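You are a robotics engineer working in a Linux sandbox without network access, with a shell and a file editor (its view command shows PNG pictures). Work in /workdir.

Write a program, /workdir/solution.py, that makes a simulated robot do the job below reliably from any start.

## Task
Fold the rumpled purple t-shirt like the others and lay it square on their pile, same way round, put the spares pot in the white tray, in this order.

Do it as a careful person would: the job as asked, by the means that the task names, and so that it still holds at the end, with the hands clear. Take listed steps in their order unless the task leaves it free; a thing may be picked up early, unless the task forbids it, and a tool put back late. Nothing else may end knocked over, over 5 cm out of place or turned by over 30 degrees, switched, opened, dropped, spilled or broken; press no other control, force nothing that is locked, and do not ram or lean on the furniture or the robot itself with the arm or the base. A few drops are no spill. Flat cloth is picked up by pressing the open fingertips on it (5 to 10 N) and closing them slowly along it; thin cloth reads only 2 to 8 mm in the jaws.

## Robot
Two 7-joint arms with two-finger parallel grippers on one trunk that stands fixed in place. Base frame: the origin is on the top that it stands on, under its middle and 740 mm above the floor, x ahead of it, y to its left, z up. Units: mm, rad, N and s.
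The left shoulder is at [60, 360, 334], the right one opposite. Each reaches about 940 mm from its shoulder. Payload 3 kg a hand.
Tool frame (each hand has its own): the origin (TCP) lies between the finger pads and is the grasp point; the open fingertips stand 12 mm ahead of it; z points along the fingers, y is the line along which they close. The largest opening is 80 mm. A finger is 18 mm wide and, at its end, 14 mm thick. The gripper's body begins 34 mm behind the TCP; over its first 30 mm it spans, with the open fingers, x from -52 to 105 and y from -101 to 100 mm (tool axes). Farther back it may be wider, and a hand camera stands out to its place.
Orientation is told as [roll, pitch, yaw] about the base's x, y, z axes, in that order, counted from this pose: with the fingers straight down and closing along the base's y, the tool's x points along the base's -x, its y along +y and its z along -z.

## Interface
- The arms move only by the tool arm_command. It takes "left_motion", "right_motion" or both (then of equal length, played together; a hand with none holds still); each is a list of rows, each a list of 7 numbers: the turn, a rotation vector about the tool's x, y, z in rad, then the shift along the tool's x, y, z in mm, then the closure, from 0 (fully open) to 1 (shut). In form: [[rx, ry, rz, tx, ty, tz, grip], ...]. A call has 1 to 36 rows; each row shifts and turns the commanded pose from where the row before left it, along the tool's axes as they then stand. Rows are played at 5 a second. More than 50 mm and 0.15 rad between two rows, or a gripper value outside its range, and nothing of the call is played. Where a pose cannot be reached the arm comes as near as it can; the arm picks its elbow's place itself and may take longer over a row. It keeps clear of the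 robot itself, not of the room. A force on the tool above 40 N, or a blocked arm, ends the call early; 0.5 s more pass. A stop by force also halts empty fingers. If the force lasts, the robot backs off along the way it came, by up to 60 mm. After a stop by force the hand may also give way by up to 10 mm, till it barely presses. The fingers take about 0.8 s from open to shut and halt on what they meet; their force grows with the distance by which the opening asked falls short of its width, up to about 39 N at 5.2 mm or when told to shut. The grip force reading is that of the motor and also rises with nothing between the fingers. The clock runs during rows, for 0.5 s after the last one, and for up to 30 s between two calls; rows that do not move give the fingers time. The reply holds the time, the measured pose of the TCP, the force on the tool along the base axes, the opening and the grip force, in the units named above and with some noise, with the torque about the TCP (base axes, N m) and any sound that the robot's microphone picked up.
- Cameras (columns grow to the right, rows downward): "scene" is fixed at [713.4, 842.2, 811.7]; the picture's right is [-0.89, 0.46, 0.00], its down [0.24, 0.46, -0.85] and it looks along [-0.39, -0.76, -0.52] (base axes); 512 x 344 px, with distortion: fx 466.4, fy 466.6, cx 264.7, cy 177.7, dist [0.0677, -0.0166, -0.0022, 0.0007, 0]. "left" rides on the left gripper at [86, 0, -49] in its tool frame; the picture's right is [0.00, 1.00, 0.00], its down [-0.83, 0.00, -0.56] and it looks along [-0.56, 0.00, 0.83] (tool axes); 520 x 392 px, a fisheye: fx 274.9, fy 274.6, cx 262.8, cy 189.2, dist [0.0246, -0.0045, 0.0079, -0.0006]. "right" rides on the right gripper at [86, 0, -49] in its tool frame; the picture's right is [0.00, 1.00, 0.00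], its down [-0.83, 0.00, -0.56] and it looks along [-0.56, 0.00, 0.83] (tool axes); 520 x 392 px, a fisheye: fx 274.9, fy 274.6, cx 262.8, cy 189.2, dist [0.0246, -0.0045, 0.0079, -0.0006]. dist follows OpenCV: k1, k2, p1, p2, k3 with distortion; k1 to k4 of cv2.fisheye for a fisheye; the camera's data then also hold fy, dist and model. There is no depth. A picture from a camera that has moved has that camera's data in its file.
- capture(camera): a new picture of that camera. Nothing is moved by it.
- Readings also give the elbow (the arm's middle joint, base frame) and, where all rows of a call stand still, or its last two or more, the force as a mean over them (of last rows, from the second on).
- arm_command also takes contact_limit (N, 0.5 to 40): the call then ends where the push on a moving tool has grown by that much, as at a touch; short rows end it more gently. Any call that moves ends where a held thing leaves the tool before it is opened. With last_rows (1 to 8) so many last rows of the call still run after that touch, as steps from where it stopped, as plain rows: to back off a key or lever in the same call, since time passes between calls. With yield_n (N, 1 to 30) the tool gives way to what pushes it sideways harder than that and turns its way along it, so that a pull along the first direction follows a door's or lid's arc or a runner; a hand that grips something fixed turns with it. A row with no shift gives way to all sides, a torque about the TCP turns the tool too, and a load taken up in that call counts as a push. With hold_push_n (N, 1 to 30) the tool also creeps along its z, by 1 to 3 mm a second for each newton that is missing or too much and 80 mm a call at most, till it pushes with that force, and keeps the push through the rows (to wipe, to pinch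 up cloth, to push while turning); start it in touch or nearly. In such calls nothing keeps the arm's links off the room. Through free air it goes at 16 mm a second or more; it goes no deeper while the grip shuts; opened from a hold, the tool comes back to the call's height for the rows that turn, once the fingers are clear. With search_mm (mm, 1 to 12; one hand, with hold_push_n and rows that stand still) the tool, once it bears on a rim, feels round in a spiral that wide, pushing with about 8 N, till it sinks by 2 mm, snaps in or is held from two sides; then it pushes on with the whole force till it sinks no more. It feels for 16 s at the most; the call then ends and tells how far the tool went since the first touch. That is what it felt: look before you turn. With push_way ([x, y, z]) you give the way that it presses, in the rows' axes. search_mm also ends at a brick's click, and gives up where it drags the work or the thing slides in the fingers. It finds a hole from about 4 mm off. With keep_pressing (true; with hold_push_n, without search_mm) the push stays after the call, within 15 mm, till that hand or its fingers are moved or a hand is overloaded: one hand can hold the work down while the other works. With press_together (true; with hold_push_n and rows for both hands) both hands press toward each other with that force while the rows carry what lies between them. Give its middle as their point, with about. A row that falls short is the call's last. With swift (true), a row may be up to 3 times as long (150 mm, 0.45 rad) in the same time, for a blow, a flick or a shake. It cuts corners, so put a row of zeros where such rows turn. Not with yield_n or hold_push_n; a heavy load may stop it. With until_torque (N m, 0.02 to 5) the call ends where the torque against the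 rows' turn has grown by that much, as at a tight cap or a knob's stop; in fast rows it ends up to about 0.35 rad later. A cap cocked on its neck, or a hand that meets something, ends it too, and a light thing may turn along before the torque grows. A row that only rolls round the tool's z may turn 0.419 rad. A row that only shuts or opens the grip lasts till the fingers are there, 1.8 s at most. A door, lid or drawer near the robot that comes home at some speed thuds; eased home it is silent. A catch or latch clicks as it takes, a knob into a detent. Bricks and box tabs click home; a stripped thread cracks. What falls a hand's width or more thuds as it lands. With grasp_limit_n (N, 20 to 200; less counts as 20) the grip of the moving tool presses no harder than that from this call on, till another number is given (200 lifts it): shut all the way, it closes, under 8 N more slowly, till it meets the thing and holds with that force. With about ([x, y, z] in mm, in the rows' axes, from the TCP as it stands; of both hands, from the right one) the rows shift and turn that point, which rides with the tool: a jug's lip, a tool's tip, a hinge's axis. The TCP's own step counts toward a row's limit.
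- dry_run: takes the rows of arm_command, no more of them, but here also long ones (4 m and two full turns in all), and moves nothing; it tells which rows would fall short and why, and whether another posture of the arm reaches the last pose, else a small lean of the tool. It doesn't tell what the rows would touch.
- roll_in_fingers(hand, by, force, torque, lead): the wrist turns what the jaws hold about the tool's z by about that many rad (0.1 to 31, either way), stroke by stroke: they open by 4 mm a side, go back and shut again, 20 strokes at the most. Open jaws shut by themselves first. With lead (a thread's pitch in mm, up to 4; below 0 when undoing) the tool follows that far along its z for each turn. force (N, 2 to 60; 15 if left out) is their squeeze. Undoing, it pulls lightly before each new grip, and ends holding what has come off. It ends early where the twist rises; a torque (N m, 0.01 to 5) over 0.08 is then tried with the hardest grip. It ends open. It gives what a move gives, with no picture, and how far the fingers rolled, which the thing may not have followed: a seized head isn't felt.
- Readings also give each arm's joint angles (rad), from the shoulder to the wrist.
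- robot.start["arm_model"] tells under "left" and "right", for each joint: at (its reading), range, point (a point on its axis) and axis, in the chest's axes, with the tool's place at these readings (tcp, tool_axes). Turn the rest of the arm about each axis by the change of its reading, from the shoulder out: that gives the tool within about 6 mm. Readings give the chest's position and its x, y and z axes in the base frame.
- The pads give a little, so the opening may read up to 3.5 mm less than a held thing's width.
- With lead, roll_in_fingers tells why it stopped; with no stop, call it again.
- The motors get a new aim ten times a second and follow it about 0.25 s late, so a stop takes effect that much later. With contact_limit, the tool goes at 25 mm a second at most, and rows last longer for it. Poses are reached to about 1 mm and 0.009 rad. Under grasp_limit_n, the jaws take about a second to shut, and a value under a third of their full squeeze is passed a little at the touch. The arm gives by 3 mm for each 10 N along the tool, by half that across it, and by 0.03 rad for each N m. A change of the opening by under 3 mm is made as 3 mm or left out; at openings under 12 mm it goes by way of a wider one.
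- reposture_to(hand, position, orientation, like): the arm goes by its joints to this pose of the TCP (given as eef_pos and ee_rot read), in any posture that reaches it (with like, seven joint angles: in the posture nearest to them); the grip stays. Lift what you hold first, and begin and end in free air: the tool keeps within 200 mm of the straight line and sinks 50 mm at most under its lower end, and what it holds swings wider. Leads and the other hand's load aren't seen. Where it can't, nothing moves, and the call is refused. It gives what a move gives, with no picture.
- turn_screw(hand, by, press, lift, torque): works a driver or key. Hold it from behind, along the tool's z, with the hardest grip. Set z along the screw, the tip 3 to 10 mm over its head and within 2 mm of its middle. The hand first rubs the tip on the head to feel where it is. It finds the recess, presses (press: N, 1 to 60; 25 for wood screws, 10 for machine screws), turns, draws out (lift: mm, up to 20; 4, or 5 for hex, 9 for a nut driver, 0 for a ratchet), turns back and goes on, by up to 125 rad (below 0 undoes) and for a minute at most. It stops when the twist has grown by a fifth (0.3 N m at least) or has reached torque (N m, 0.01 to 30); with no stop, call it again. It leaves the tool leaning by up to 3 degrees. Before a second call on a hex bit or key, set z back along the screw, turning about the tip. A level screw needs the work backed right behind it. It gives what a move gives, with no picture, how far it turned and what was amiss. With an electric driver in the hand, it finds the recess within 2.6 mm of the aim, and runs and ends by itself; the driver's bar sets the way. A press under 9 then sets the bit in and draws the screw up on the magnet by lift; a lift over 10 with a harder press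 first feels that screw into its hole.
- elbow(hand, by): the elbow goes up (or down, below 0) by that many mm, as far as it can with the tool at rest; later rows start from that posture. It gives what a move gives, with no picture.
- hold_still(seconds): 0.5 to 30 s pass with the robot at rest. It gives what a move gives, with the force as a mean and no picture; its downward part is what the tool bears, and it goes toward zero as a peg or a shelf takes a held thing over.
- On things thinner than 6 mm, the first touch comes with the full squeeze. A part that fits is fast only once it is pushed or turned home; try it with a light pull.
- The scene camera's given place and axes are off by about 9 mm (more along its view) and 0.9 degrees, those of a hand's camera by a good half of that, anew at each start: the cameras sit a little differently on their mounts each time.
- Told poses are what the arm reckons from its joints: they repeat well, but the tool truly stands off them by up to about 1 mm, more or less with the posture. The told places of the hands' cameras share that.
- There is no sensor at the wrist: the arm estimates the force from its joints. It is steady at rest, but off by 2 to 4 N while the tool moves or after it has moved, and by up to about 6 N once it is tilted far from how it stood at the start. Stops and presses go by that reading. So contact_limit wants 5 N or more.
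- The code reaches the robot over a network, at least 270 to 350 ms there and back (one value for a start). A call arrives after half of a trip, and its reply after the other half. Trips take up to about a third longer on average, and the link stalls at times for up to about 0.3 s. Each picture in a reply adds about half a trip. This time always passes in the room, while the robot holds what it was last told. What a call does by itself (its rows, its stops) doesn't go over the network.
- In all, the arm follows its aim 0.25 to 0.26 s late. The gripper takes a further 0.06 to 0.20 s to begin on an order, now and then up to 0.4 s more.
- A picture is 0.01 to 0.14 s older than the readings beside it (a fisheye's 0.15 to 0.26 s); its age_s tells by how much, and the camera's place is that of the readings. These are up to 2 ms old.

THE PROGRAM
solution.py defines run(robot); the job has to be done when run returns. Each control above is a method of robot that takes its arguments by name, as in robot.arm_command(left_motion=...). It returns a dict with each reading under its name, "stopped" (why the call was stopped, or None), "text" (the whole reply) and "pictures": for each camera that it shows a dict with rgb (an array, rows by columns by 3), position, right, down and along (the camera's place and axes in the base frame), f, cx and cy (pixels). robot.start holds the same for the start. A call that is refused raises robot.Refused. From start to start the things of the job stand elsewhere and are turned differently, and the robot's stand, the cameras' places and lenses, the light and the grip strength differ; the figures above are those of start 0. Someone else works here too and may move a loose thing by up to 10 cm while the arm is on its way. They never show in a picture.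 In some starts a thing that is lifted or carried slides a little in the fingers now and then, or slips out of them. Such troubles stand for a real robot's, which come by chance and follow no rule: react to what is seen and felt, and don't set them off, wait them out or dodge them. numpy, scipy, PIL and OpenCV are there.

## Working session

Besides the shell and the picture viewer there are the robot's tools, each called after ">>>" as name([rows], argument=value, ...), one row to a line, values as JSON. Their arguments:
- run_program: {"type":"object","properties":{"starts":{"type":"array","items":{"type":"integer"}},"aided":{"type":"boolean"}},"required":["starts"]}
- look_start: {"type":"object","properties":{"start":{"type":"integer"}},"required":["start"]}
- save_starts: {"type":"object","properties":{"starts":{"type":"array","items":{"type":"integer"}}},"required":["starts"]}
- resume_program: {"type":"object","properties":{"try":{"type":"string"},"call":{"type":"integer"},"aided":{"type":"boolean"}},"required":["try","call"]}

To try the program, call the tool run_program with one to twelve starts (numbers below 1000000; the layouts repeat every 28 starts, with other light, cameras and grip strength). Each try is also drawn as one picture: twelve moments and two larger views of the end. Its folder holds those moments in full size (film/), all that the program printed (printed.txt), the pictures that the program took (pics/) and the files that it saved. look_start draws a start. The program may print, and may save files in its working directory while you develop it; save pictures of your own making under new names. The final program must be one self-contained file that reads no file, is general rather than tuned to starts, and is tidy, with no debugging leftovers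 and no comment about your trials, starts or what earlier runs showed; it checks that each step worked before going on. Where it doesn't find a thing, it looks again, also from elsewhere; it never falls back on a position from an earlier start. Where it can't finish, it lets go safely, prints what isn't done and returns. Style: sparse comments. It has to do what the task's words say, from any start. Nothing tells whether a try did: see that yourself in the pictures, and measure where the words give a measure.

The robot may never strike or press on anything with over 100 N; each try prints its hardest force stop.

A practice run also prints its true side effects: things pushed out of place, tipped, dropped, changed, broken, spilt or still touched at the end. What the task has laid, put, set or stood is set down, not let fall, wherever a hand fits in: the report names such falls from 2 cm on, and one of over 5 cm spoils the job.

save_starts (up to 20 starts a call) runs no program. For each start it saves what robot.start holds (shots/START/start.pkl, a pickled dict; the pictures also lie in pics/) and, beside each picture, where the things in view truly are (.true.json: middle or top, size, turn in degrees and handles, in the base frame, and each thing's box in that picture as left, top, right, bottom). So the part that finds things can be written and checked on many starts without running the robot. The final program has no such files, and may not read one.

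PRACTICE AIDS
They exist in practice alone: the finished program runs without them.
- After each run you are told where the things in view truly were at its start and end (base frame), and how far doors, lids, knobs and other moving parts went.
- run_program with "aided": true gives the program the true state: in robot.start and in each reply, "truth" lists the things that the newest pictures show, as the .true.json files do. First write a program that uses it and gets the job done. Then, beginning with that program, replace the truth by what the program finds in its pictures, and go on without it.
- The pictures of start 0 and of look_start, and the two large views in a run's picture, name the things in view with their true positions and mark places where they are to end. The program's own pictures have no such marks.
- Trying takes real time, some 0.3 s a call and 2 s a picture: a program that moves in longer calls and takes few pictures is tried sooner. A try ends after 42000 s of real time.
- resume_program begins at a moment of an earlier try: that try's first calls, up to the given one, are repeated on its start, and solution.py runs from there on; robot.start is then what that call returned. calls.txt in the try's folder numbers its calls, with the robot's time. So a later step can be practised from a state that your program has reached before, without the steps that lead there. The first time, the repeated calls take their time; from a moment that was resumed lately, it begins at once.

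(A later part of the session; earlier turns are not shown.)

```bash
cd /workdir; sed -n 520,1050p dev/main.py
```

```text
                self.aim.update({hand: self.measured(hand, goal[2]) for hand, goal in part[row - 1].items()})
                path = self.path([part[row - 1]], 15) + part[row:] + path
            elif self.reply["stopped"] or any(norm(self.place(hand) - at[0]) > 25 for hand, at in part[-1].items()):
                raise Blocked(f"a move ended early ({ended})")
        return False

    def jolted_row(self):
        """The row in which a passing jolt stopped a hand that works on the table top, if one did."""
        stop = re.search(r"row (\d+) \((\w+) hand\): the force on the tool passed", self.reply["stopped"] or "")
        if stop and 0 < self.place(stop[2])[2] < 32 and norm(self.reply[stop[2] + "_force"]) < 15:
            return int(stop[1])

    def reaches(self, hand, places, Q):
        rows = rows_between([self.aim[hand]] + [(p, Q, self.aim[hand][2]) for p in places])
        return "every row is in reach" in self.robot.dry_run(**{hand + "_motion": rows})["text"]

    def settle(self, hand, p, Q, closure=None, swing=0.0):
        """Goes by the joints to a pose, with the wrist unwound and the elbow up or swung outward."""
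        side, p = 1 if hand == "left" else -1, np.asarray(p, float)
        base = -side * np.arctan2(*(p - 210 * Q[:, 2] - SHOULDER[hand])[1::-1])
        roll = side * np.arctan2(-Q[0, 1], Q[1, 1])
        guess = [base - swing, swing / 2, swing, 2.1, -swing / 2, 1.3, base + roll - 2 * np.pi * (roll > 1.8)]
        like = joints_for(self.robot.start["arm_model"][hand], p - self.robot.start["chest position"], Q, guess)
        try:
            self.reply = self.robot.reposture_to(
                hand=hand, position=[float(x) for x in p], like=[float(x) for x in like],
                orientation=[float(x) for x in Rot.from_matrix(Q @ FINGERS_DOWN).as_euler("xyz")])
        except self.robot.Refused as refusal:
            raise Setback(f"a pose is out of reach ({refusal})") from None
        log(f"  {hand[0]} settle t={self.reply['clock']}", self.reply[hand + "_eef_pos"], "q", np.round(self.reply[hand + "_joint angles"], 1), "dev", float(np.abs(like - self.reply[hand + "_joint angles"]).max()), self.reply["stopped"])  #D
        if self.reply["stopped"]:
            self.aim[hand] = self.measured(hand, self.aim[hand][2])
            raise Setback(f"a move ended early ({self.reply['stopped']})")
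        self.aim[hand] = p, Q, self.aim[hand][2]
        if closure is not None and closure != self.aim[hand][2]:
            self.go({hand: (None, None, closure)})

    def pinch(self, spots, inward, z=12.3, slide=0.0):
        """Presses the open fingertips on the cloth and closes them; an empty hand tries again farther in."""
        ajar = {hand: self.aim[hand][2] for hand in spots}
        empty = list(spots)
        for deeper in (0, 7, 14):
            def level(height, rows):
                return {"rows": rows, **{hand: ([*(spots[hand] + deeper * inward), height],) for hand in empty}}
            try:
                self.go(level(42, 1), level(21, 2), level(z, 3),
                        {"rows": 6 if slide else 3,
                         **{hand: ([*(spots[hand] + (deeper + slide) * inward), z], None, SHUT) for hand in empty}})
            except Blocked:
                pass
            empty = [hand for hand in spots if not 2 < self.width(hand) < 16]
            if not empty:
                return
            log("   EMPTY", empty)  #D
            self.go({hand: (self.place(hand) + 10 * UP, None, ajar[hand]) for hand in empty}, level(50, 2))
        self.go({hand: (None, None, ajar[hand]) for hand in spots},
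                {hand: ([*spot, 130],) for hand, spot in spots.items()})
        raise Missed("the fingers caught no cloth")

    def release(self, away):
        """Opens the fingers and slips them off the cloth, each hand along its level direction."""
        def step(along, up, closure):
            return {hand: (self.place(hand) + [*(along * way), up], None, closure) for hand, way in away.items()}
        self.go(step(0, 2, 0.85), step(10, 9, 0.78), step(20, 22, 0.65), step(24, 38, 0.5))


# ---------------------------------------------------------------- the job

class Job:
    def __init__(self, robot):
        self.arms = Arms(robot)
        self.pile = self.heart = self.edge = self.side = self.end = self.axis = self.collar = None

    def at(self, x, y, z):
        """A place given from the table's front edge and from the pile's end of the free stretch."""
        return np.array([self.edge + x, self.end + y, z], float)

    def search(self, hand, find, spots, what):
        for spot in spots:
            self.arms.settle(hand, *overhead(spot))
            found = find(self.arms.look(hand))
            if found is not None:
                return found
        raise Setback(f"{what} was not found")

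    def shirt_outline(self, y, z, short=0):
        spots = [self.at(-111, y, 430), self.at(-90, y - 60, 470), self.at(-140, y + 40, 470)]
        return self.search("left", lambda pic: find_shirt(pic, self.side - short, z), spots, "the shirt")

    def survey(self):
        """Calibrates the hands' cameras and measures the pile, the table's edge and the free stretch."""
        arms = self.arms
        arms.go({hand: ([max(arms.place(hand)[0], 400), arms.place(hand)[1], 350], None, AJAR) for hand in HANDS},
                {"left": overhead([370, 200, 470], 6), "right": overhead([370, -300, 480], 6)})
        pics = {hand: [arms.look(hand)] for hand in HANDS}
        heart = find_heart(pics["left"][0])
        if heart is None:
            heart = self.search("left", find_heart, [[350, y, 450] for y in (450, 250, 50)], "the pile")
        y = heart[1]
        for left, right in ((([400, y - 150, 300], tool(-165, 5)), ([400, y - 745, 300], tool(165, 5))),
                            (([440, y - 20, 300], tool(-80, 25, 10)), ([440, y - 785, 300], tool(80, 25, -5))),
                            (overhead([heart[0] + 50, y, 400]), overhead([360, y - 740, 420]))):
            arms.go({"left": left, "right": right})
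            for hand in HANDS:
                pics[hand].append(arms.look(hand))
        for hand in HANDS:
            arms.mount[hand] = calibrate(pics[hand])
            pics[hand] = [remounted(pic, arms.mount[hand]) for pic in pics[hand]]
        edges = [edge for edge in map(find_edge, pics["left"] + pics["right"]) if edge is not None]
        if not edges:
            edges = [self.search("left", find_edge, [[380, y - k, 400] for k in (100, 300)], "the table's edge")]
        self.edge = np.median(np.concatenate(edges)[:, 0])
        self.measure_pile(heart)
        self.side = self.pile.origin[1] - 97
        tray, pot = find_tray(pics["right"][-1]), find_pot(pics["right"][-1])
        things = [tray.at(u, v)[1] for u in (-62, 62) for v in (-47, 47)] if tray else []
        things += [pot[1] + 19] if pot is not None and pot[0] > 150 else []
        self.end = self.side - np.clip(self.side - 460 - max(things, default=self.side), 5, 15)
        log("survey edge", self.edge, "pile", self.pile.origin, self.pile.U, "side", self.side, "end", self.end, "pot", pot, "mount", {h: m.tolist() for h, m in arms.mount.items()})  #D

    def measure_pile(self, near):
        def find(pic):
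            heart, pile = find_heart(pic), find_pile(pic)
            log("   pile", heart, pile and (pile[0].origin.round(1), round(pile[1]), round(pile[2])))  #D
            if heart is not None and self.pile and norm(heart - self.heart) < 6:
                return self.pile, self.heart
            return pile and (pile[0], heart)
        spots = [[near[0] + x, near[1] + y, z] for x, y, z in ((50, 0, 400), (80, -40, 470), (20, 40, 470))]
        self.pile, self.heart = self.search("left", find, spots, "the pile")

    def hang(self):
        """Lifts the shirt by a sleeve, so that the opposite corner of the hem hangs lowest."""
        arms = self.arms

        def cuff(pic):
            return find_cuff(find_shirt(pic, self.side))
        arms.settle("right", self.at(89, -705, 280), tool(90, 20, 30), 0.0)
        spots = [self.at(-101, -260, 430), self.at(-81, -420, 380), self.at(-141, -160, 430)]
        corner, inward = self.search("left", cuff, spots, "a sleeve")[0]
        Q = pointing(-UP, np.array([*inward, 0]) * (1 if inward[1] > 0 else -1))
        arms.go({"left": ([*(corner + 14 * inward), 170], Q)})
        near = cuff(arms.look("left"))
        log("cuff", corner, inward, near and near[0][0])  #D
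        if near is None or norm(near[0][0] - corner) > 30:
            raise Missed("the sleeve is not where it was")
        spot = near[0][0] + 14 * near[0][1]
        arms.go({"left": ([*spot, 90],)})
        arms.pinch({"left": spot}, near[0][1])
        top = np.array([self.edge - 81, max(self.end - 340, -100), 660])
        arms.go({"left": ([*spot, 150],)}, {"left": (top, tool(-90, 0, -30))})

    def take_hem(self):
        arms, top, lines = self.arms, self.arms.place("left"), []
        for azimuth, lean, away, z in ((55, 60, 180, 190), (0, 70, 130, 204)):
            place = [*(top[:2] + away * heading(azimuth - 90)), z]
            arms.go({"right": (place, turn(UP, azimuth) @ tool(90, 0, lean), 0.0)})
            lines.append(lowest_ray(arms.look("right")))
        corner, doubt = crossing(lines)
        log("lowest", corner, doubt)  #D
        if doubt > 12 or norm((corner - top)[:2]) > 110:
            raise Missed("the shirt's lowest corner was not found")
        if not 440 < top[2] - corner[2] < 560:
            raise Setback("the shirt does not hang by its diagonal")
        grip = corner + 16 * UP
        arms.go({"right": (grip - [0, 70, 0], tool(90, 0, 90))}, {"right": (grip,), "rows": 3},
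                {"right": (None, None, SHUT)})
        if not arms.holds("right"):
            arms.go({"right": (None, None, 0.0)}, {"right": (grip + [40, -150, 30], tool(90, 0, 70))})
            raise Missed("the hem was missed")

    def lay_diagonal(self):
        """Lays the shirt down between the hands, which leaves the other sleeve on the far side."""
        arms = self.arms
        half = norm(arms.place("left") - arms.place("right")) / 2 - 4
        start = (arms.place("left") + arms.place("right")) / 2
        slant = half * np.array([0, *heading(15)])
        ways = []
        for t in np.linspace(0, 1, 5)[1:]:
            middle = start + t * (self.at(-41, -445, 330) + slant - start)
            line = half * np.array([0, *heading(90 - 75 * t)])
            ways.append({"left": (middle + line, tool(-90, 30 * t, -30 * (1 - t))),
                         "right": (middle - line, tool(90, 30 * t, 90 * (1 - t)))})
        arms.go(*ways)
        arms.go({hand: (arms.place(hand) - 60 * UP,) for hand in HANDS},
                {hand: within_reach(hand, arms.place(hand) - [150, 0, 190], yaw, 30)
                 for hand, yaw in zip(HANDS, (-90, 90))},
                {"left": within_reach("left", self.at(-241, -220, 130), -90, 30),
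                 "right": within_reach("right", self.at(-251, -445, 80), 90, 25)}, step=40)
        arms.go({"left": (None, None, AJAR)}, {"left": (arms.place("left") + [60, 0, 100],)})

    def take_sleeve(self):
        arms = self.arms
        for spot in (self.at(-101, -255, 420), self.at(-60, -230, 330)):
            arms.go({"left": overhead(spot)})
            cuff = find_cuff(find_shirt(arms.look("left"), self.side))
            if cuff:
                break
        else:
            raise Setback("the second sleeve does not show")
        corner, inward = cuff[1]
        log("sleeve", corner, inward)  #D
        arms.go({"left": ([*(corner + 17 * inward), 100], tool(-90))})
        arms.pinch({"left": corner + 17 * inward}, inward)

    def spread(self):
        """Hangs the shirt by one side, draws it over the edge on to the table and folds that side in."""
        arms = self.arms

        def both(xl, zl, xr, zr, pitch_l=30, pitch_r=20, yl=-83):
            return {"left": within_reach("left", self.at(xl, yl, zl), -90, pitch_l),
                    "right": within_reach("right", self.at(xr, -405, zr), 90, pitch_r)}
        arms.go({"left": ([*arms.place("left")[:2], 120],)},
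                both(-21, 560, -21, 453), both(80, 530, 90, 423), both(89, 227, 104, 120))
        arms.go(both(-221, 227, -168, 120), both(-225, 135, -207, 34, 30, 20), step=35)
        arms.go(both(-174, 125, -201, 33, 25, 25, -90), both(-108, 82, -193, 31, 25, 25, -101),
                both(-62, 27, -184, 23, 15, 25, -108), step=25)
        arms.release({hand: heading(-10) for hand in HANDS})
        arms.go({"left": (arms.place("left") + 80 * UP,), "right": (self.at(-110, -440, 130),)})
        arms.settle("right", self.at(-1, -620, 220), tool(90, 10))

    def measure_shirt(self):
        """The spread shirt's frame, the far corner of its hem, and where the far fold is to run at hem and chest."""
        outline = self.shirt_outline(-223, 4)
        hem = farthest(outline, heading(-50))
        along = 85.0
        for _ in range(3):
            neck = Frame(farthest(outline, heading(along - 12)), heading(along)).at(-4, -52)
            along = bearing(neck - hem) - bearing((SHIRT_LENGTH, SHIRT_HALF_WIDTH))
        shirt = Frame(neck, heading(along))
        u, v = shirt.of(outline)
        log("shirt neck", neck, "hem", hem, "diag", norm(neck - hem), "axis", bearing(shirt.U), "near v", [round(v[np.abs(u - k) < 10].min()) for k in range(-390, 0, 60) if (np.abs(u - k) < 10).any()])  #D
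        if abs(norm(neck - hem) - np.hypot(SHIRT_LENGTH, SHIRT_HALF_WIDTH)) > 35 or abs(v.min() + 92) > 35:
            raise Setback("the shirt did not spread out flat")
        return shirt, hem, [v[np.abs(u + k) < 25].min() + STRIP_WIDTH for k in (370, 80)]

    def fold_far_side(self):
        """Takes the sleeve that hangs over the table's edge and the hem's corner, and folds them in."""
        arms = self.arms
        shirt, hem, (hem_fold, fold) = self.measure_shirt()
        flat, plane = shirt.at(*SLEEVE_TIP), self.edge + 8
        tip, way = np.array([plane, flat[1], self.edge + 3 - flat[0]]), unit([-0.7, -0.7, 0])
        corner = hem + 11 * shirt.U - 5 * shirt.V
        corner[0] = min(corner[0], self.edge + 3)
        arms.go({"left": ([plane + 121, tip[1] + 85, 200], tool(40, 20), 0.0),
                 "right": ([*corner, 90], tool(90), 0.62)},
                {"left": ([plane + 121, tip[1] + 60, 0], pointing([-0.5, -0.7, -0.4]))})
        for _ in range(3):
            arms.go({"left": (tip + [90, 10, 5], pointing([-0.35, -0.9, -0.25]))})
            grip = find_tip(arms.look("left"), tip) + 14 * UP
            log("tip", tip, grip)  #D
            arms.go({"left": (grip - 70 * way, pointing([-0.5, -0.85, -0.1]))},
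                    {"left": (grip + 3 * way, pointing(way)), "rows": 4}, {"left": (None, None, SHUT)})
            if arms.holds("left"):
                break
            arms.go({"left": (None, None, 0.0)}, {"left": (grip - 70 * way, pointing([-0.5, -0.85, -0.1]))})
< truncated lines 256-270 >
...t(share, z, pitch=0):
            place = corner + share * (shirt.at(-399, hem_fold - 28) - corner)
            return within_reach("right", np.array([*place, z]), 90, pitch, 60)
        arms.go({"left": (arc(10, 0),), "right": hem_at(0, 21)},
                {"left": (arc(40, 0), pointing([-0.6, -0.8, 0], spin=25))},
                {"left": (arc(85, 0), pointing([-0.5, -0.85, -0.1], spin=65))},
                {"left": (arc(130, 3), pointing([-0.3, -0.9, -0.3], spin=110)), "right": hem_at(0.05, 27)},
                {"left": (arc(170, 14, 10), pointing(last, spin=155)), "right": hem_at(0.23, 38)},
                {"left": (shirt.at(u, 98, 124), pointing(last, spin=180)), "right": hem_at(0.47, 46)},
                {"left": (shirt.at(u, 49 + v / 2, 114), pointing(last, spin=198)), "right": hem_at(0.73, 41, -8)},
                {"left": (shirt.at(u, v, 82), pointing(last, spin=215)), "right": hem_at(1, 26, -15)},
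                step=35)
        arms.go({"left": (None, None, 0.5)}, {"left": (arms.place("left") - 50 * unit(last),)})
        arms.release({"right": -shirt.V})
        arms.go({"left": (self.at(-31, -88, 220), pointing(last, spin=170), AJAR),
                 "right": (self.at(-41, -500, 140), tool(70, 10))})
        arms.settle("right", self.at(-21, -660, 220), tool(20, 10))

    def fold_in_half(self):
        """Takes the hem with both hands and lays it on the shoulders."""
        arms = self.arms
        outline = self.shirt_outline(-223, 8)
        strip = Frame((0, 0), heading(90))
        for _ in range(3):
            u, v = strip.of(outline)
            bands = [(u > u.min() + 30) & (u < u.min() + 90), (u > u.max() - 120) & (u < u.max() - 60)]
            low, high = (strip.at(u[band].mean(), (v[band].min() + v[band].max()) / 2) for band in bands)
            strip = Frame(low, high - low)
        u, v = strip.of(outline)
        hem, top = u[np.abs(v) < 10].min(), u.max()
        log("strip", strip.origin, bearing(strip.U), "hem", hem, u.min(), "top", top, "sides", [(round(v[np.abs(u - k) < 10].min()), round(v[np.abs(u - k) < 10].max())) for k in np.arange(hem + 20, top - 20, 60)])  #D
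        if abs(top - hem - SHIRT_LENGTH) > 45 or not 130 < np.ptp(v) < 235:
            raise Setback("the shirt's sides are not folded in")
        self.axis, self.collar = strip.U, strip.at(top, 0)
        far, near = sorted(HANDS, key=lambda hand: norm(SHOULDER[hand][:2] - strip.at(top / 2, 0)))
        sides = v[(u > hem + 12) & (u < hem + 40)]
        across = {near: sides.min() + 20, far: sides.max() - 15}
        across[near] += np.clip(SHOULDER[far][0] + 210 - strip.at(hem, across[near])[0], 0, 18)
        start = {hand: max(u[np.abs(v - across[hand]) < 6].min() + 15, hem + 7) for hand in HANDS}
        log("hem grips", across, start)  #D

        def both(share, z, closure=None, outward=0):
            goal = 2 * (top - FOLDED_LENGTH) - 8
            posture = {near: leaning(-strip.V, np.interp(share, (0.05, 0.7), (-12, 2))), far: leaning(strip.V, 30)}
            return {hand: (strip.at(u + share * (goal - 2 * u), across[hand] + outward, z), posture[hand], closure)
                    for hand, u in start.items()}
        above = both(0.25, 100)
        arms.settle(near, *above[near], swing=0.5)
        arms.settle(far, above[far][0] + [140, -70, 60], above[far][1])
        arms.go(both(0.15, 60, 0.45), both(0, 45), step=27)
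        try:
            arms.pinch({hand: strip.at(start[hand], across[hand]) for hand in HANDS}, strip.U, 15.5)
            arms.go(both(0.05, 50), both(0.25, 100), both(0.52, 128), both(0.83, 95), both(1, 48), step=27)
            arms.go({hand: (None, None, 0.45) for hand in HANDS}, both(1, 90, outward=15))
        finally:
            if not any(arms.holds(hand) for hand in HANDS):
                arms.go({far: (arms.place(far) + [130, 0, 50],), near: (self.at(-140, -220, 110),)},
                        {hand: (self.at(60 if hand == far else -110, y, 140),) for hand, y in zip(HANDS, (-110, -410))})

    def measure_packet(self):
        """The folded shirt's frame, from the middle of its fold, and its outline in that frame."""
        outline = self.shirt_outline(-160, 12, 15)
        packet = Frame(outline.mean(0), self.axis)
        u, v = packet.of(outline)
        sides = v[u < u.min() + 50]
        middle = (sides.min() + sides.max()) / 2
        packet = Frame(packet.at(u[np.abs(v - middle) < 60].min(), middle), self.axis)
        u, v = packet.of(outline)
        log("packet", packet.origin, "length", packet.of(self.collar)[0] + SLIP, "extent", u.min(), u.max(), "sides", [(round(v[np.abs(u - k) < 10].min()), round(v[np.abs(u - k) < 10].max())) for k in np.arange(20, u.max() - 10, 35)])  #D
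        return packet, u, v

    def lay_on_pile(self):
        """Lifts the packet by its fold, lets it hang straight and lays it down the other way up, collar first."""
        arms = self.arms
        arms.settle("right", self.at(50, -400, 170), leaning(Frame((0, 0), self.axis).V, 35), 0.3)
        self.measure_pile(self.heart)
        packet, u, v = self.measure_packet()
        length, spread = packet.of(self.collar)[0] + SLIP, np.ptp(v[u < 50]) / 2 - 17
        if abs(length - FOLDED_LENGTH) > 35 or not 170 < np.ptp(u) < 260 or not 140 < np.ptp(v) < 235:
            raise Setback("the shirt did not fold in half")
        bite = {"left": u[np.abs(v + spread) < 10].min() + 6, "right": u[np.abs(v - spread) < 10].min()}
        middle, lead = (bite["left"] + bite["right"]) / 2, bite["left"] - bite["right"]
        pile, level = self.pile, PILE_TOP + length
        left_lean = np.interp(norm(packet.origin - SHOULDER["left"][:2]), (420, 540), (-13, 6))

        def pair(centre, along, pitch=0, lead=0, slope=0, lean=35, closure=None):
            """Both hands on the fold, the left leading along cloth that slopes from the vertical."""
            f = Frame((0, 0), along)
            P = turn(np.cross(UP, [*f.U, 0]), pitch)
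            up, ahead = lead / 2 * heading(slope)
            apart = f.at(ahead, -spread, up)
            return {"left": (centre + apart, P @ leaning(-f.V, left_lean), closure),
                    "right": (centre - apart, P @ leaning(f.V, lean), closure)}
        over = pair(packet.at(middle, 0, 80), packet.U, -8, lead, 90, closure=AJAR)
        arms.settle("left", over["left"][0] + [40, 0, 60], over["left"][1])
        arms.go(over)
        try:
            arms.pinch({hand: over[hand][0][:2] for hand in HANDS}, packet.U, 16.5, 22)
        except Missed:
            arms.go({"right": (self.at(50, -400, 170),)})
            raise
        rise, hanging = 2.0, Frame(pile.at(122, 255), heading(5))
        arms.go(pair(packet.at(middle + 30, 0, 50), packet.U, 0, lead, 90),
                pair(packet.at(55, 0, 150) + [40, 0, 0], heading(75)),
                pair(pile.at(135, 265, level + 6), heading(55), 10, rise))
        arms.go(pair(hanging.at(0, 0, level + 35), hanging.U, 10, rise), {"rows": 4})
        corner = find_corner(arms.look("left"), hanging, level + 35 - 190)
        short = 0 if corner is None else spread + 22 - corner
        rise += np.clip(1.3 * (short - np.clip(short, -3, 3)), -20, 20)
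        log("hang lead", lead, "rise", rise, "corner", corner, "short", short, "spread", spread)  #D

        def laying(share, height, pitch, slope, lean, closure=None):
            centre = pile.at((share - 0.5) * length, 0, PILE_TOP + height * length)
            return pair(centre, pile.U, pitch, rise, slope, lean, closure)
        arms.go(pair(pile.at(52, 85, level + 35), pile.U, 35, rise), laying(0.38, 1.11, 50, 0, 36),
                laying(0.11, 1.02, 60, 0, 36))
        arms.go(laying(0.11, 0.87, 60, 0, 36), laying(0.25, 0.74, 55, 10, 36), laying(0.53, 0.49, 48, 30, 38),
                laying(0.76, 0.28, 42, 50, 40), laying(0.885, 0.13, 38, 80, 40))
        arms.go({hand: (None, None, 0.55) for hand in HANDS}, laying(1.06, 0.3, 35, 80, 45),
                {"right": (pile.at(152, 285, 220),), "left": (pile.at(162, -35, 220), tool(-70, 35))})

    def check_pile(self):
        self.arms.settle("right", *overhead(self.at(-111, -640, 420)))
        spots = [self.pile.at(u, v, z) for u, v, z in ((65, 0, 410), (100, 40, 470))]
        pile, length, width = self.search("left", lambda pic: find_pile(pic, PILE_TOP + 18), spots, "the finished pile")
        log("final", pile.origin, pile.U, float(length), float(width), "from", self.pile.origin)  #D
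        size = np.array([length - FOLDED_LENGTH, width - FOLDED_WIDTH])
        if norm(pile.origin - self.pile.origin) > 20 or pile.U @ self.pile.U < 0.98 or np.abs(size).max() > 25:
            raise Setback("it does not lie square on the pile")

    def fold_shirt(self):
        for step in (self.hang, self.take_hem, self.lay_diagonal, self.take_sleeve, self.spread,
                     self.fold_far_side, self.fold_in_half, self.lay_on_pile, self.check_pile):
            for tries_left in (2, 1, 0):
                try:
                    log("STEP", step.__name__)  #D
                    step()
                    break
                except Missed as miss:
                    log("MISSED", miss)  #D
                    if not tries_left:
                        raise

    def look_for(self, find, what):
        spots = [(-111, -640, 420), (-171, -520, 480), (-171, -780, 480), (-91, -760, 380), (-131, -900, 450)]
        return self.search("right", find, [self.at(*spot) for spot in spots], what)

    def take_pot(self, pot):
        arms = self.arms
        for _ in range(4):
            grip = np.array([*pot, POT_GRIP])
            nearer = grip + 5 * unit((SHOULDER["right"] - grip) * [1, 1, 0])
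            choices = approaches(grip)
            Q = next((Q for Q in choices[:16] if arms.reaches("right", [grip - 110 * Q[:, 2], grip, nearer], Q)),
                     choices[0])
            arms.settle("right", grip - 110 * Q[:, 2] + 15 * UP, Q, 0.0)
            seen = find_pot(arms.look("right"))
            log("pot", pot, seen, bearing(-Q[:2, 2]), float(np.degrees(np.arccos(-Q[2, 2]))))  #D
            if seen is None:
                raise Missed("the pot is not where it was")
            moved, pot = norm(seen - pot), seen
            if moved < 15:
                break
        arms.go({"right": ([*pot, POT_GRIP] - 55 * Q[:, 2],)})
        seen = find_pot(arms.look("right"))
        log("pot close", seen)  #D
        if seen is None or norm(seen - pot) > 12:
            raise Missed("the pot is not where it was")
        if arms.go({"right": ([*seen, POT_GRIP],), "rows": 4}, contact_limit=10):
            raise Missed("something is in the way of the pot")
        arms.go({"right": (None, None, SHUT)}, {"rows": 2}, grasp_limit_n=20)
        if not 28 < arms.width("right") < 42:
            raise Missed("the pot was missed")

    def carry_pot(self, tray):
        """Takes the pot low over the table, round the right arm's base, to above the tray."""
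        start, Q0, _ = self.arms.aim["right"]
        goal = tray.at(0, 0, POT_GRIP + 36)
        base, Q1 = SHOULDER["right"], approaches(goal, (38,))[0]
        (r0, a0), (r1, a1) = ((norm((p - base)[:2]), bearing(p - base)) for p in (start, goal))
        twist, ways = Rot.from_matrix(Q0.T @ Q1).as_rotvec(), []
        for t in np.linspace(0, 1, 9):
            radius = max(r0 + t * (r1 - r0), min(235, r0 + 400 * t, r1 + 400 * (1 - t)))
            place = base[:2] + radius * heading(a0 + t * (a1 - a0))
            z = np.interp(norm(place - tray.origin), (180, 230), (goal[2], POT_GRIP + 14))
            ways.append({"right": ([*place, z], Q0 @ Rot.from_rotvec(t * twist).as_matrix())})
        self.arms.go(*ways, step=25)
        return ways

    def set_pot_down(self, z):
        """Lowers the pot till it stands. Returns False if it meets something higher up than expected."""
        arms = self.arms
        p, Q, _ = arms.aim["right"]
        if arms.go({"right": ([*p[:2], z - 2],), "rows": 6}, contact_limit=6) and arms.place("right")[2] > z + 10:
            arms.go({"right": (p,)})
            return False
        log("placed at", arms.reply["right_eef_pos"])  #D
        arms.go({"right": (None, None, AJAR)}, {"rows": 2})
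        arms.go({"right": (arms.place("right") - 15 * Q[:, 2] + 25 * UP,), "rows": 3},
                {"right": (p - 90 * Q[:, 2] + 60 * UP,)})
        return True

    def stow_pot(self):
        arms, wary = self.arms, True
        for tries_left in range(5, -1, -1):
            tray, pot = self.look_for(find_tray, "the tray"), self.look_for(find_pot, "the pot")
            arms.settle("right", *overhead(tray.at(0, 0, 330)))
            tray = find_tray(arms.look("right")) or tray
            u, v = tray.of(pot)
            log("STEP pot", pot, tray.origin, u, v)  #D
            if abs(u) < 52 and abs(v) < 37:
                return
            if not tries_left:
                raise Setback("the pot could not be carried over")
            try:
                self.take_pot(pot)
                ways = self.carry_pot(tray)
                if wary and not find_tray(arms.look("right"), tray) or not self.set_pot_down(POT_GRIP + 4):
                    wary = False
                    arms.go(*ways[::-1], step=25)
                    self.set_pot_down(POT_GRIP)
            except Setback as setback:
                log("SETBACK", setback)  #D
                p, Q, _ = arms.aim["right"]
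                if not (arms.holds("right") and arms.width("right") > 28 and self.set_pot_down(POT_GRIP)):
                    arms.go({"right": (None, None, 0.0)}, {"right": (p - 110 * Q[:, 2] + 30 * UP,)})

    def let_go(self):
        """Lowers what is held, opens the fingers and takes the hands up and apart."""
        arms = self.arms
        high = {hand: arms.place(hand) for hand in HANDS if arms.holds(hand) and arms.place(hand)[2] > 120}
        with suppress(Setback):
            arms.go({hand: ([min(x, self.edge - 120), y, 120],) for hand, (x, y, _) in high.items()}, contact_limit=12)
        for hand in sorted(HANDS, key=lambda hand: -arms.place(hand)[0]):
            p, Q, _ = arms.aim[hand]
            with suppress(Setback):
                arms.go({hand: (p + 10 * UP, None, AJAR)}, {hand: (p - 25 * Q[:, 2] + max(10, 70 - p[2]) * UP,)})
            with suppress(Setback):
                arms.settle(hand, *overhead(self.at(-90, 40 if hand == "left" else -640, 450)))


def run(robot):
    job = Job(robot)
    try:
        job.survey()
    except Setback as setback:
        print(f"Not done: neither the shirt nor the pot, because {setback}.")
        return
    for task, name in ((job.fold_shirt, "folding the shirt on to the pile"), (job.stow_pot, "stowing the pot")):
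        try:
            task()
            log("RESULT done", name)  #D
        except Setback as setback:
            log("RESULT FAILED", name, setback)  #D
            print(f"Not done: {name}, because {setback}.")
            job.let_go()
```

```bash
cd /workdir; sed -n 772,792p dev/main.py; cat dev/build.sh; cat dev/sub.py; ls; ls tries 2>/dev/null | tail -30
```

```text
            if arms.holds("left"):
                break
            arms.go({"left": (None, None, 0.0)}, {"left": (grip - 70 * way, pointing([-0.5, -0.85, -0.1]))})
        else:
            raise Setback("the hanging sleeve was missed")
        try:
            arms.pinch({"right": corner}, unit(shirt.U - shirt.V))
        except Missed:
            raise Setback("the hem's corner was missed") from None

        def arc(angle, aside, higher=0):
            down, out = (-grip[2] - 12) * heading(angle)
            return np.array([self.edge + 3 + out, grip[1] + aside, higher - down])
        u, v = shirt.of(np.array([self.edge + 4 - grip[2], grip[1]]))
        v, last = 2 * fold + 31 - v, [-0.31, -0.85, -0.42]
        log("far fold", float(hem_fold), float(fold), "release", float(u), float(v))  #D

        def hem_at(share, z, pitch=0):
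            place = corner + share * (shirt.at(-399, hem_fold - 28) - corner)
            return within_reach("right", np.array([*place, z]), 90, pitch, 60)
        arms.go({"left": (arc(10, 0),), "right": hem_at(0, 21)},
#!/bin/bash
# build.sh [tail.py] : development build; build.sh final : without the #D lines
cd /workdir/dev
if [ "$1" = final ]; then grep -v '#D$' main.py > ../solution.py; else cat main.py $1 > ../solution.py; fi
python3 -m py_compile ../solution.py && rm -rf ../__pycache__; wc -l ../solution.py
"""sub.py run_start 'code' [old=>new ...] : solution.py = main.py with substitutions, plus a tail."""
import sys,subprocess
subprocess.run(['python3','mktail.py',sys.argv[1],sys.argv[2]]); s=open('main.py').read()
for a in sys.argv[3:]:
    o,n=a.split('=>'); assert s.count(o)>=1,o; s=s.replace(o,n)
compile(s,'s','exec'); open('../solution.py','w').write(s+open('tail.py').read())
dev
pics
runs
shots
solution.py
start0
```

```bash
cd /workdir; ls dev; cat dev/top.py dev/fin.py; cat dev/laytail.py; cat dev/show.sh
```

```text
build.sh
cal.py
cal2.py
cam.py
e1.py
e10.py
e11.py
e12.py
e13.py
e14.py
e2.py
e3.py
e4.py
e5.py
e6.py
e7.py
e8.py
e9.py
exp.txt
fake.py
fin.py
fk.py
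fk2.py
fk3.py
fk4.py
fk5.py
fk6.py
hangview.py
hemv.py
idn.py
kin.py
last.sh
laytail.py
lib0.py
main.py
main_025.py
main_037.py
main_041.py
main_047.py
mktail.py
mont.py
show.sh
spread.py
sub.py
t1.py
t2.py
t3.py
t4.py
t5.py
t6.py
t7.py
tail.py
tail_dry.py
tail_dry2.py
tail_pot.py
tail_walk.py
top.py
var.sh
var2.sh
vis.py
vz.py
"""top.py try... : the last left picture over the pile, from above at two px a mm, with the pile's outline."""
import sys,glob,re,types,json,numpy as np,cv2
sys.path.insert(0,'/workdir/dev'); import vz
M=types.ModuleType('m'); exec(open('/workdir/dev/main.py').read(),M.__dict__); M.log=lambda *a:None
ims=[]
for d in [x for a in sys.argv[1:] for x in sorted(glob.glob('/workdir/runs/'+(a if 'start' in a else a+'_start*')))]:
    t=open(d+'/log.txt').read(); m=np.array(eval(re.search(r"mount (.*)",t)[1])['left']); py=185 if float(re.search(r"side (\S+)",t)[1])<200 else 485
    p=vz.load(sorted(glob.glob(d+'/pics/*_left.png'))[-1]); p={k:(np.array(v) if isinstance(v,list) else v) for k,v in p.items()}
    im=vz.ortho(M.remounted(p,m),56,135,415,py-130,py+130,1.5,grid=False); im=np.clip((im/255.)**0.7*255,0,255).astype(np.uint8)
    s=im.shape[1]/260; cv2.rectangle(im,(int((130-94)*s),int((275-114-135)*s)),(int((130+94)*s),int((275+114-135)*s)),(0,255,0),1)
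    cv2.putText(im,d.split('/')[-1],(5,16),0,0.55,(0,0,255),2); ims.append(im)
cv2.imwrite('/tmp/m.png',vz.tile(ims,min(4,len(ims))))
"""fin.py run [starts]: strip, packet and finished pile of each try, from above and calibrated."""
import sys,glob,re,types,numpy as np,cv2
sys.path.insert(0,'/workdir/dev'); import vz
M=types.ModuleType('m'); exec(open('/workdir/dev/main.py').read(),M.__dict__); M.log=lambda *a:None
rows=[]
for d in sorted(glob.glob('/workdir/runs/%s_start*'%sys.argv[1])):
    n=d.split('start')[1]
    if sys.argv[2:] and n not in sys.argv[2:]: continue
    t=open(d+'/log.txt').read(); m=np.array(eval(re.search(r"mount (.*)",t)[1])['left']); py=185 if float(re.search(r"side (\S+)",t)[1])<200 else 485
    F=sorted(glob.glob(d+'/pics/*_left.png'))[1:]; step=None; k=0; P={}
    for l in t.split('\n'):
        if l.startswith('STEP'): step=l[5:]
        if 'look left' in l: P.setdefault(step,[]).append(F[k]); k+=1
    ims=[]
    for st,i,z,box in(('fold_in_half',0,8,(170,470,py-580,py-80)),('lay_on_pile',1,14,(190,490,py-370,py-70)),('check_pile',0,55,(125,425,py-140,py+140))):
        if st in P:
            p=vz.load(P[st][i]); p={k:(np.array(v) if isinstance(v,list) else v) for k,v in p.items()}
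            im=vz.ortho(M.remounted(p,m),z,*box,1.0,grid=False); im=np.clip((im/255.)**0.7*255,0,255).astype(np.uint8)
            if st=='check_pile': cv2.rectangle(im,(140-94,275-114-125),(140+94,275+114-125),(0,255,0),1)
        else: im=np.zeros((300,box[3]-box[2],3),np.uint8)
        ims.append(im)
    r=np.hstack(ims); cv2.putText(r,n,(5,20),0,0.7,(0,0,255),2); rows.append(r)
cv2.imwrite('/tmp/m.png',vz.tile(rows,1 if len(rows)<4 else 2))
"""laytail.py run_start [peek] [old=>new ...] : a tail that runs lay_on_pile from after the pinch, then check_pile."""
import sys,re,subprocess,textwrap
run=sys.argv[1]; t=open('/workdir/runs/%s/log.txt'%run).read(); s=open('main.py').read()
body=s[s.index("        pile, level = self.pile, PILE_TOP + length"):s.index("    def check_pile")]
body=body[:body.index("        over = pair(")]+body[body.index("        rise = "):]
for a in sys.argv[2:]:
    if '=>' in a:
        o,n=a.split('=>'); assert o in body,o; body=body.replace(o,n)
g=re.search(r"packet (\[.*?\]) length (\S+)",t); h=re.search(r"hang lead (\S+) .*spread (\S+)",t)
head=f"self = job; packet = Frame({g[1]}, job.axis); length, lead, spread = {g[2]}, {h[1]}, {h[2]}; middle = packet.of((arms.place('left') + arms.place('right'))[:2] / 2)[0] - 21\n"
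if 'peek' in sys.argv:
    head+='''plain = arms.go
def slow(*ways, **k):
    for w in ways:
        plain(w, **k) if len(w) > 1 else robot.hold_still(seconds=4)
        r = robot.capture(camera="left"); T = [t for t in r["truth"] if t["name"] == "purple t-shirt"]
        if T:
            c = np.array(T[0]["own_corners"]); log("   GAP", arms.reply["clock"], arms.place("left")[2], "hem", norm((c[0] - c[1])[:2]), "tips", norm((c[2] - c[3])[:2]), c)
arms.go = slow
'''
code=head+textwrap.dedent(body)+("arms.go = plain\n" if 'peek' in sys.argv else "")+"log('STEP check_pile'); job.check_pile()"
subprocess.run(['python3','mktail.py',run,code]); subprocess.run(['./build.sh','tail.py'])
#!/bin/bash
# show.sh run : the key lines of each log
for d in /workdir/runs/$1_start*; do echo "== ${d##*_}  $(grep -c . $d/log.txt) $(cat $d/printed.txt | tr '\n' ' ' | cut -c1-300)"; grep -E "^(shirt|far fold|strip|hem grips|packet|hang lead|final|RESULT|MISSED|SETBACK|placed|   EMPTY|   TEXT|<run_path>|[A-Za-z]*Error)" $d/log.txt | sed -e 's/np.float64//g' -e 's/\(\.[0-9]\)[0-9]*/\1/g' | cut -c1-${W:-190}; done
```

```bash
cd /workdir; ls runs | tail -30; ls runs/053*; for r in 052 053 054; do echo == $r; grep -E "^(packet|hang lead|final|RESULT)" runs/${r}*/log.txt | cut -c1-220; done; diff solution.py dev/main.py | head -40; W=170 dev/show.sh 047 | grep -E "==|hang lead|final|RESULT|packet"
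```

```text
041_start14
041_start21
041_start24
041_start27
041_start4
041_start7
042_start21
043_start21
044_start21
045_start21
046_start21
047_start56
047_start57
047_start58
047_start59
047_start60
047_start61
047_start62
047_start64
047_start65
047_start66
047_start75
047_start77
048_start61
049_start61
050_start61
051_start61
052_start61
053_start61
054_start61
calls.txt
film
film.png
log.txt
pics
printed.txt
solution.py
== 052
packet [359.3, 151.71] length 231.01 extent -0.49 216.02 sides [(-87, 87), (-88, 87), (-88, 85), (-91, 84), (-93, 82), (-92, 81)]
hang lead 12.89 rise 6.79 corner 85.74 short 6.68 spread 51.42
final [272.13, 489.79] [1.0, -0.05] 230.76 195.39 from [278.51, 483.97]
== 053
packet [359.89, 151.65] length 231.01 extent -0.19 216.12 sides [(-86, 87), (-88, 87), (-88, 85), (-91, 84), (-93, 82), (-92, 81)]
hang lead 12.87 rise 0.0 corner 92.87 short -0.65 spread 59.22
final [273.27, 487.51] [1.0, -0.03] 227.51 198.06 from [278.51, 483.97]
== 054
packet [359.46, 151.79] length 230.91 extent -0.0 216.02 sides [(-86, 87), (-87, 86), (-88, 85), (-91, 84), (-93, 82), (-92, 81)]
hang lead 12.8 rise 0.0 corner 90.48 short 1.89 spread 51.37
final [271.0, 490.0] [1.0, 0.0] 230.0 192.0 from [278.51, 483.97]
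866c866
<         length, spread = packet.of(self.collar)[0] + SLIP, np.ptp(v[u < 50]) / 2 - 36
---
>         length, spread = packet.of(self.collar)[0] + SLIP, np.ptp(v[u < 50]) / 2 - 17
872c872
<         left_lean = np.interp(norm(packet.origin - SHOULDER["left"][:2]), (420, 540), (-9, 10))
---
>         left_lean = np.interp(norm(packet.origin - SHOULDER["left"][:2]), (420, 540), (-13, 6))
874c874
<         def pair(centre, along, pitch=0, lead=0, slope=0, lean=40, closure=None):
---
>         def pair(centre, along, pitch=0, lead=0, slope=0, lean=35, closure=None):
890c890
<         rise, hanging = 0.0, Frame(pile.at(122, 255), heading(5))
---
>         rise, hanging = 2.0, Frame(pile.at(122, 255), heading(5))
896,897c896,897
<         short = 0 if corner is None else spread + 41 - corner
<         rise += np.clip(0 * (short - np.clip(short, -3, 3)), -20, 20)
---
>         short = 0 if corner is None else spread + 22 - corner
>         rise += np.clip(1.3 * (short - np.clip(short, -3, 3)), -20, 20)
1045,1064d1044
< 
< 
< def run(robot):
<     job = Job(robot); arms = job.arms
<     job.edge, job.pile, job.side, job.end, job.heart = 470.0, Frame([278.51, 483.97], [1.0, 0.04]), 386.97, 371.97, np.array([293.32, 482.02])
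<     arms.mount = {h: np.array(m) for h, m in {'left': [2.1337618299889507, 2.0690992674414037, 1.964396275206614, -0.0009906258689583688, 0.004592511876622773, -0.0040726337237366895], 'right': [4.519080826127361, 0.44854572105785934, -1.3160196437877976, -0.0005823176289327619, -0.003232392194216275, 0.007667051378887307]}.items()}
<     job.axis = heading(84.25); job.collar = Frame([339.37, -10.78], job.axis).at(380.68, 0)
<     for h in HANDS:
<         w = arms.width(h); arms.aim[h] = (*arms.aim[h][:2], SHUT if w < 12 else 1 - w / 80)
<     log("survey edge", job.edge, "pile", job.pile.origin, job.pile.U, "side", job.side, "end", job.end, "pot", None, "mount", {'left': [2.1337618299889507, 2.0690992674414037, 1.964396275206614, -0.0009906258689583688, 0.004592511876622773, -0.0040726337237366895], 'right': [4.519080826127361, 0.44854572105785934, -1.3160196437877976, -0.0005823176289327619, -0.003232392194216275, 0.007667051378887307]})
<     def peek(*cams):
<         for c in cams:
<             r = robot.capture(camera=c)
<         log("   PEEK", [(t.get("own_corners"), t.get("neck"), t.get("corners"), t.get("top_z")) for t in r.get("truth") or [] if t["name"] == "purple t-shirt"])
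<     job.peek = peek
<     try:
<         job.lay_on_pile(); log('STEP check_pile'); job.check_pile()
== start56  179 
packet [362.2, 152.7] length 232.1 extent 0.0 215.3 sides [(-84, 86), (-87, 85), (-89, 83), (-89, 82), (-94, 78), (-96, 76)]
hang lead 3.0 rise 2.0 corner 90.2 short 0.8 spread 69.1
final [273.6, 485.2] [1.0, -0.0] 225.4 200.6 from [277.6, 483.5]
RESULT done folding the shirt on to the pile
RESULT done stowing the pot
== start57  181 
packet [347.4, 145.2] length 236.6 extent -0.0 222.8 sides [(-88, 88), (-86, 86), (-84, 85), (-82, 86), (-88, 86), (-90, 86)]
hang lead -0.7 rise 2.0 corner 90.1 short 2.5 spread 70.7
final [270.2, 481.4] [1.0, 0.0] 225.4 206.0 from [278.0, 482.5]
RESULT done folding the shirt on to the pile
RESULT done stowing the pot
== start58  189 Not done: folding the shirt on to the pile, because it does not lie square on the pile. 
packet [357.2, 166.5] length 230.4 extent -0.0 207.0 sides [(-86, 86), (-86, 86), (-84, 88), (-83, 88), (-85, 82), (-86, 84)]
hang lead 8.4 rise 2.0 corner 89.3 short 1.8 spread 69.2
final [272.4, 484.6] [1.0, 0.0] 223.2 221.0 from [277.9, 482.2]
RESULT FAILED folding the shirt on to the pile it does not lie square on the pile
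RESULT done stowing the pot
== start59  181 
packet [363.6, 163.7] length 222.9 extent -0.9 212.3 sides [(-89, 90), (-91, 88), (-92, 86), (-92, 82), (-96, 84), (-92, 87)]
hang lead -3.7 rise 5.7 corner 89.6 short 5.8 spread 73.4
final [273.5, 492.5] [1.0, 0.0] 225.0 211.0 from [278.9, 485.0]
RESULT done folding the shirt on to the pile
RESULT done stowing the pot
== start60  133 Not done: folding the shirt on to the pile, because the hanging sleeve was missed. 
RESULT FAILED folding the shirt on to the pile the hanging sleeve was missed
RESULT done stowing the pot
== start61  185 Not done: folding the shirt on to the pile, because it does not lie square on the pile. 
packet [359.4, 151.7] length 231.0 extent 0.0 216.1 sides [(-87, 87), (-88, 87), (-88, 85), (-91, 84), (-93, 81), (-92, 81)]
hang lead 12.5 rise 2.0 corner 90.0 short 2.3 spread 70.4
final [270.0, 479.5] [1.0, 0.0] 232.0 225.0 from [278.5, 483.9]
RESULT FAILED folding the shirt on to the pile it does not lie square on the pile
RESULT done stowing the pot
== start62  152 Not done: folding the shirt on to the pile, because the hanging sleeve was missed. 
RESULT FAILED folding the shirt on to the pile the hanging sleeve was missed
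RESULT done stowing the pot
== start64  178 
packet [358.0, 164.1] length 229.9 extent 0.0 216.8 sides [(-90, 89), (-89, 91), (-88, 93), (-89, 90), (-90, 88), (-88, 82)]
hang lead 5.1 rise 2.0 corner 95.8 short -0.5 spread 73.3
final [272.6, 492.6] [1.0, 0.0] 226.3 206.1 from [277.4, 485.1]
RESULT done folding the shirt on to the pile
RESULT done stowing the pot
== start65  179 
packet [360.9, 142.0] length 232.5 extent -0.0 217.2 sides [(-88, 88), (-86, 86), (-92, 83), (-94, 80), (-95, 79), (-87, 74)]
hang lead -1.2 rise 2.0 corner 93.4 short -0.5 spread 70.9
final [272.7, 486.6] [1.0, 0.0] 222.3 192.3 from [278.1, 483.0]
RESULT done folding the shirt on to the pile
RESULT done stowing the pot
== start66  185 
packet [354.1, 151.1] length 231.9 extent 0.0 211.1 sides [(-86, 86), (-85, 83), (-85, 82), (-86, 83), (-89, 82), (-89, 83)]
hang lead 3.3 rise 4.7 corner 85.7 short 5.1 spread 68.8
final [273.5, 482.0] [1.0, 0.0] 221.0 202.0 from [278.9, 483.1]
RESULT done folding the shirt on to the pile
RESULT done stowing the pot
== start75  179 
packet [358.4, -154.2] length 232.4 extent 0.0 208.4 sides [(-86, 86), (-85, 86), (-86, 87), (-90, 87), (-90, 85), (-85, 85)]
hang lead 5.3 rise 2.0 corner 91.9 short -1.0 spread 68.9
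final [275.0, 174.1] [1.0, -0.0] 219.4 204.2 from [279.9, 182.1]
RESULT done folding the shirt on to the pile
RESULT done stowing the pot
== start77  213 Not done: folding the shirt on to the pile, because it does not lie square on the pile. Not done: stowing the pot, because a move ended early (stopped (right hand): the force on the tool passed its limit at 87 N (the readings are from after the stop); the commanded pose is now the measured one). 
packet [360.1, 163.4] length 234.3 extent 0.0 208.7 sides [(-88, 88), (-85, 86), (-84, 84), (-84, 84), (-88, 90), (-87, 82)]
hang lead -0.7 rise 2.0 corner 91.6 short 1.3 spread 71.0
final [271.0, 483.5] [1.0, 0.0] 226.0 213.0 from [279.4, 482.8]
RESULT FAILED folding the shirt on to the pile it does not lie square on the pile
RESULT FAILED stowing the pot a move ended early (stopped (right hand): the force on the tool passed its limit at 87 N (the readings are from after the stop); the command
```

```bash
cd /workdir; grep -n -E "STEP fold_far|tip |look left" runs/047_start60/log.txt runs/047_start62/log.txt | cut -c1-260 | tail -40; grep -h "^tip" runs/047*/log.txt runs/041*/log.txt; grep -h "^survey" runs/047*/log.txt | cut -c1-60
```

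```text
runs/047_start60/log.txt:3:   look left []
runs/047_start60/log.txt:7:   look left []
runs/047_start60/log.txt:11:   look left []
runs/047_start60/log.txt:15:   look left []
runs/047_start60/log.txt:20:   look left []
runs/047_start60/log.txt:29:   look left []
runs/047_start60/log.txt:32:   look left []
runs/047_start60/log.txt:53:   look left []
runs/047_start60/log.txt:70:STEP fold_far_side
runs/047_start60/log.txt:73:   look left []
runs/047_start60/log.txt:78:   look left []
runs/047_start60/log.txt:79:tip [474.0, -50.23, -115.0] [474.0, -78.67, -122.6]
runs/047_start60/log.txt:83:   look left []
runs/047_start60/log.txt:84:tip [474.0, -50.23, -115.0] [474.0, -78.28, -124.65]
runs/047_start60/log.txt:88:   look left []
runs/047_start60/log.txt:89:tip [474.0, -50.23, -115.0] [474.0, -82.16, -124.68]
runs/047_start62/log.txt:3:   look left []
runs/047_start62/log.txt:7:   look left []
runs/047_start62/log.txt:11:   look left []
runs/047_start62/log.txt:15:   look left []
runs/047_start62/log.txt:20:   look left []
runs/047_start62/log.txt:29:   look left []
runs/047_start62/log.txt:32:   look left []
runs/047_start62/log.txt:53:   look left []
runs/047_start62/log.txt:70:STEP fold_far_side
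runs/047_start62/log.txt:73:   look left []
runs/047_start62/log.txt:78:   look left []
runs/047_start62/log.txt:79:tip [476.0, 265.0, -130.69] [476.0, 218.91, -126.73]
runs/047_start62/log.txt:83:   look left []
runs/047_start62/log.txt:84:tip [476.0, 265.0, -130.69] [476.0, 221.09, -125.9]
runs/047_start62/log.txt:88:   look left []
runs/047_start62/log.txt:89:tip [476.0, 265.0, -130.69] [476.0, 221.52, -125.87]
tip [481.0, 265.57, -133.76] [481.0, 240.08, -126.47]
tip [476.0, 270.93, -111.6] [476.0, 246.69, -112.86]
tip [476.0, 280.56, -134.75] [476.0, 253.74, -132.52]
tip [480.0, 272.5, -127.37] [480.0, 256.4, -118.81]
tip [474.0, -50.23, -115.0] [474.0, -78.67, -122.6]
tip [474.0, -50.23, -115.0] [474.0, -78.28, -124.65]
tip [474.0, -50.23, -115.0] [474.0, -82.16, -124.68]
tip [478.0, 264.67, -137.37] [478.0, 242.46, -136.92]
tip [476.0, 265.0, -130.69] [476.0, 218.91, -126.73]
tip [476.0, 265.0, -130.69] [476.0, 221.09, -125.9]
tip [476.0, 265.0, -130.69] [476.0, 221.52, -125.87]
tip [480.0, 267.99, -137.53] [480.0, 242.05, -119.04]
tip [477.0, 248.3, -130.5] [477.0, 215.88, -124.32]
tip [478.0, 261.91, -128.25] [478.0, 237.52, -129.78]
tip [479.0, -48.7, -127.5] [479.0, -65.07, -128.06]
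tip [478.0, 290.58, -121.5] [478.0, 259.53, -130.11]
tip [481.0, -33.86, -139.02] [481.0, -60.33, -122.03]
tip [481.0, 278.57, -127.76] [481.0, 253.95, -122.81]
tip [480.0, -44.76, -141.08] [480.0, -73.21, -129.81]
tip [478.0, 259.54, -125.65] [478.0, 231.55, -123.9]
tip [478.0, -51.13, -127.85] [478.0, -73.45, -124.74]
tip [479.0, -30.68, -130.8] [479.0, -59.78, -127.52]
survey edge 473.0 pile [277.64, 483.52] [1.0, 0.03] side 386
survey edge 468.0 pile [278.02, 482.5] [1.0, 0.03] side 385.
survey edge 468.0 pile [277.95, 482.23] [1.0, 0.02] side 385
survey edge 472.0 pile [278.92, 485.09] [1.0, 0.03] side 388
survey edge 466.0 pile [278.46, 181.63] [1.0, 0.02] side 84.
survey edge 470.0 pile [278.51, 483.97] [1.0, 0.04] side 386
survey edge 468.0 pile [278.22, 483.0] [1.0, 0.03] side 386.
survey edge 472.0 pile [277.4, 485.16] [1.0, 0.03] side 388.
survey edge 469.0 pile [278.11, 483.02] [1.0, 0.03] side 386
survey edge 470.0 pile [278.94, 483.12] [1.0, 0.02] side 386
survey edge 471.0 pile [279.98, 182.17] [1.0, 0.02] side 85.
survey edge 470.0 pile [279.41, 482.84] [1.0, 0.03] side 385
```

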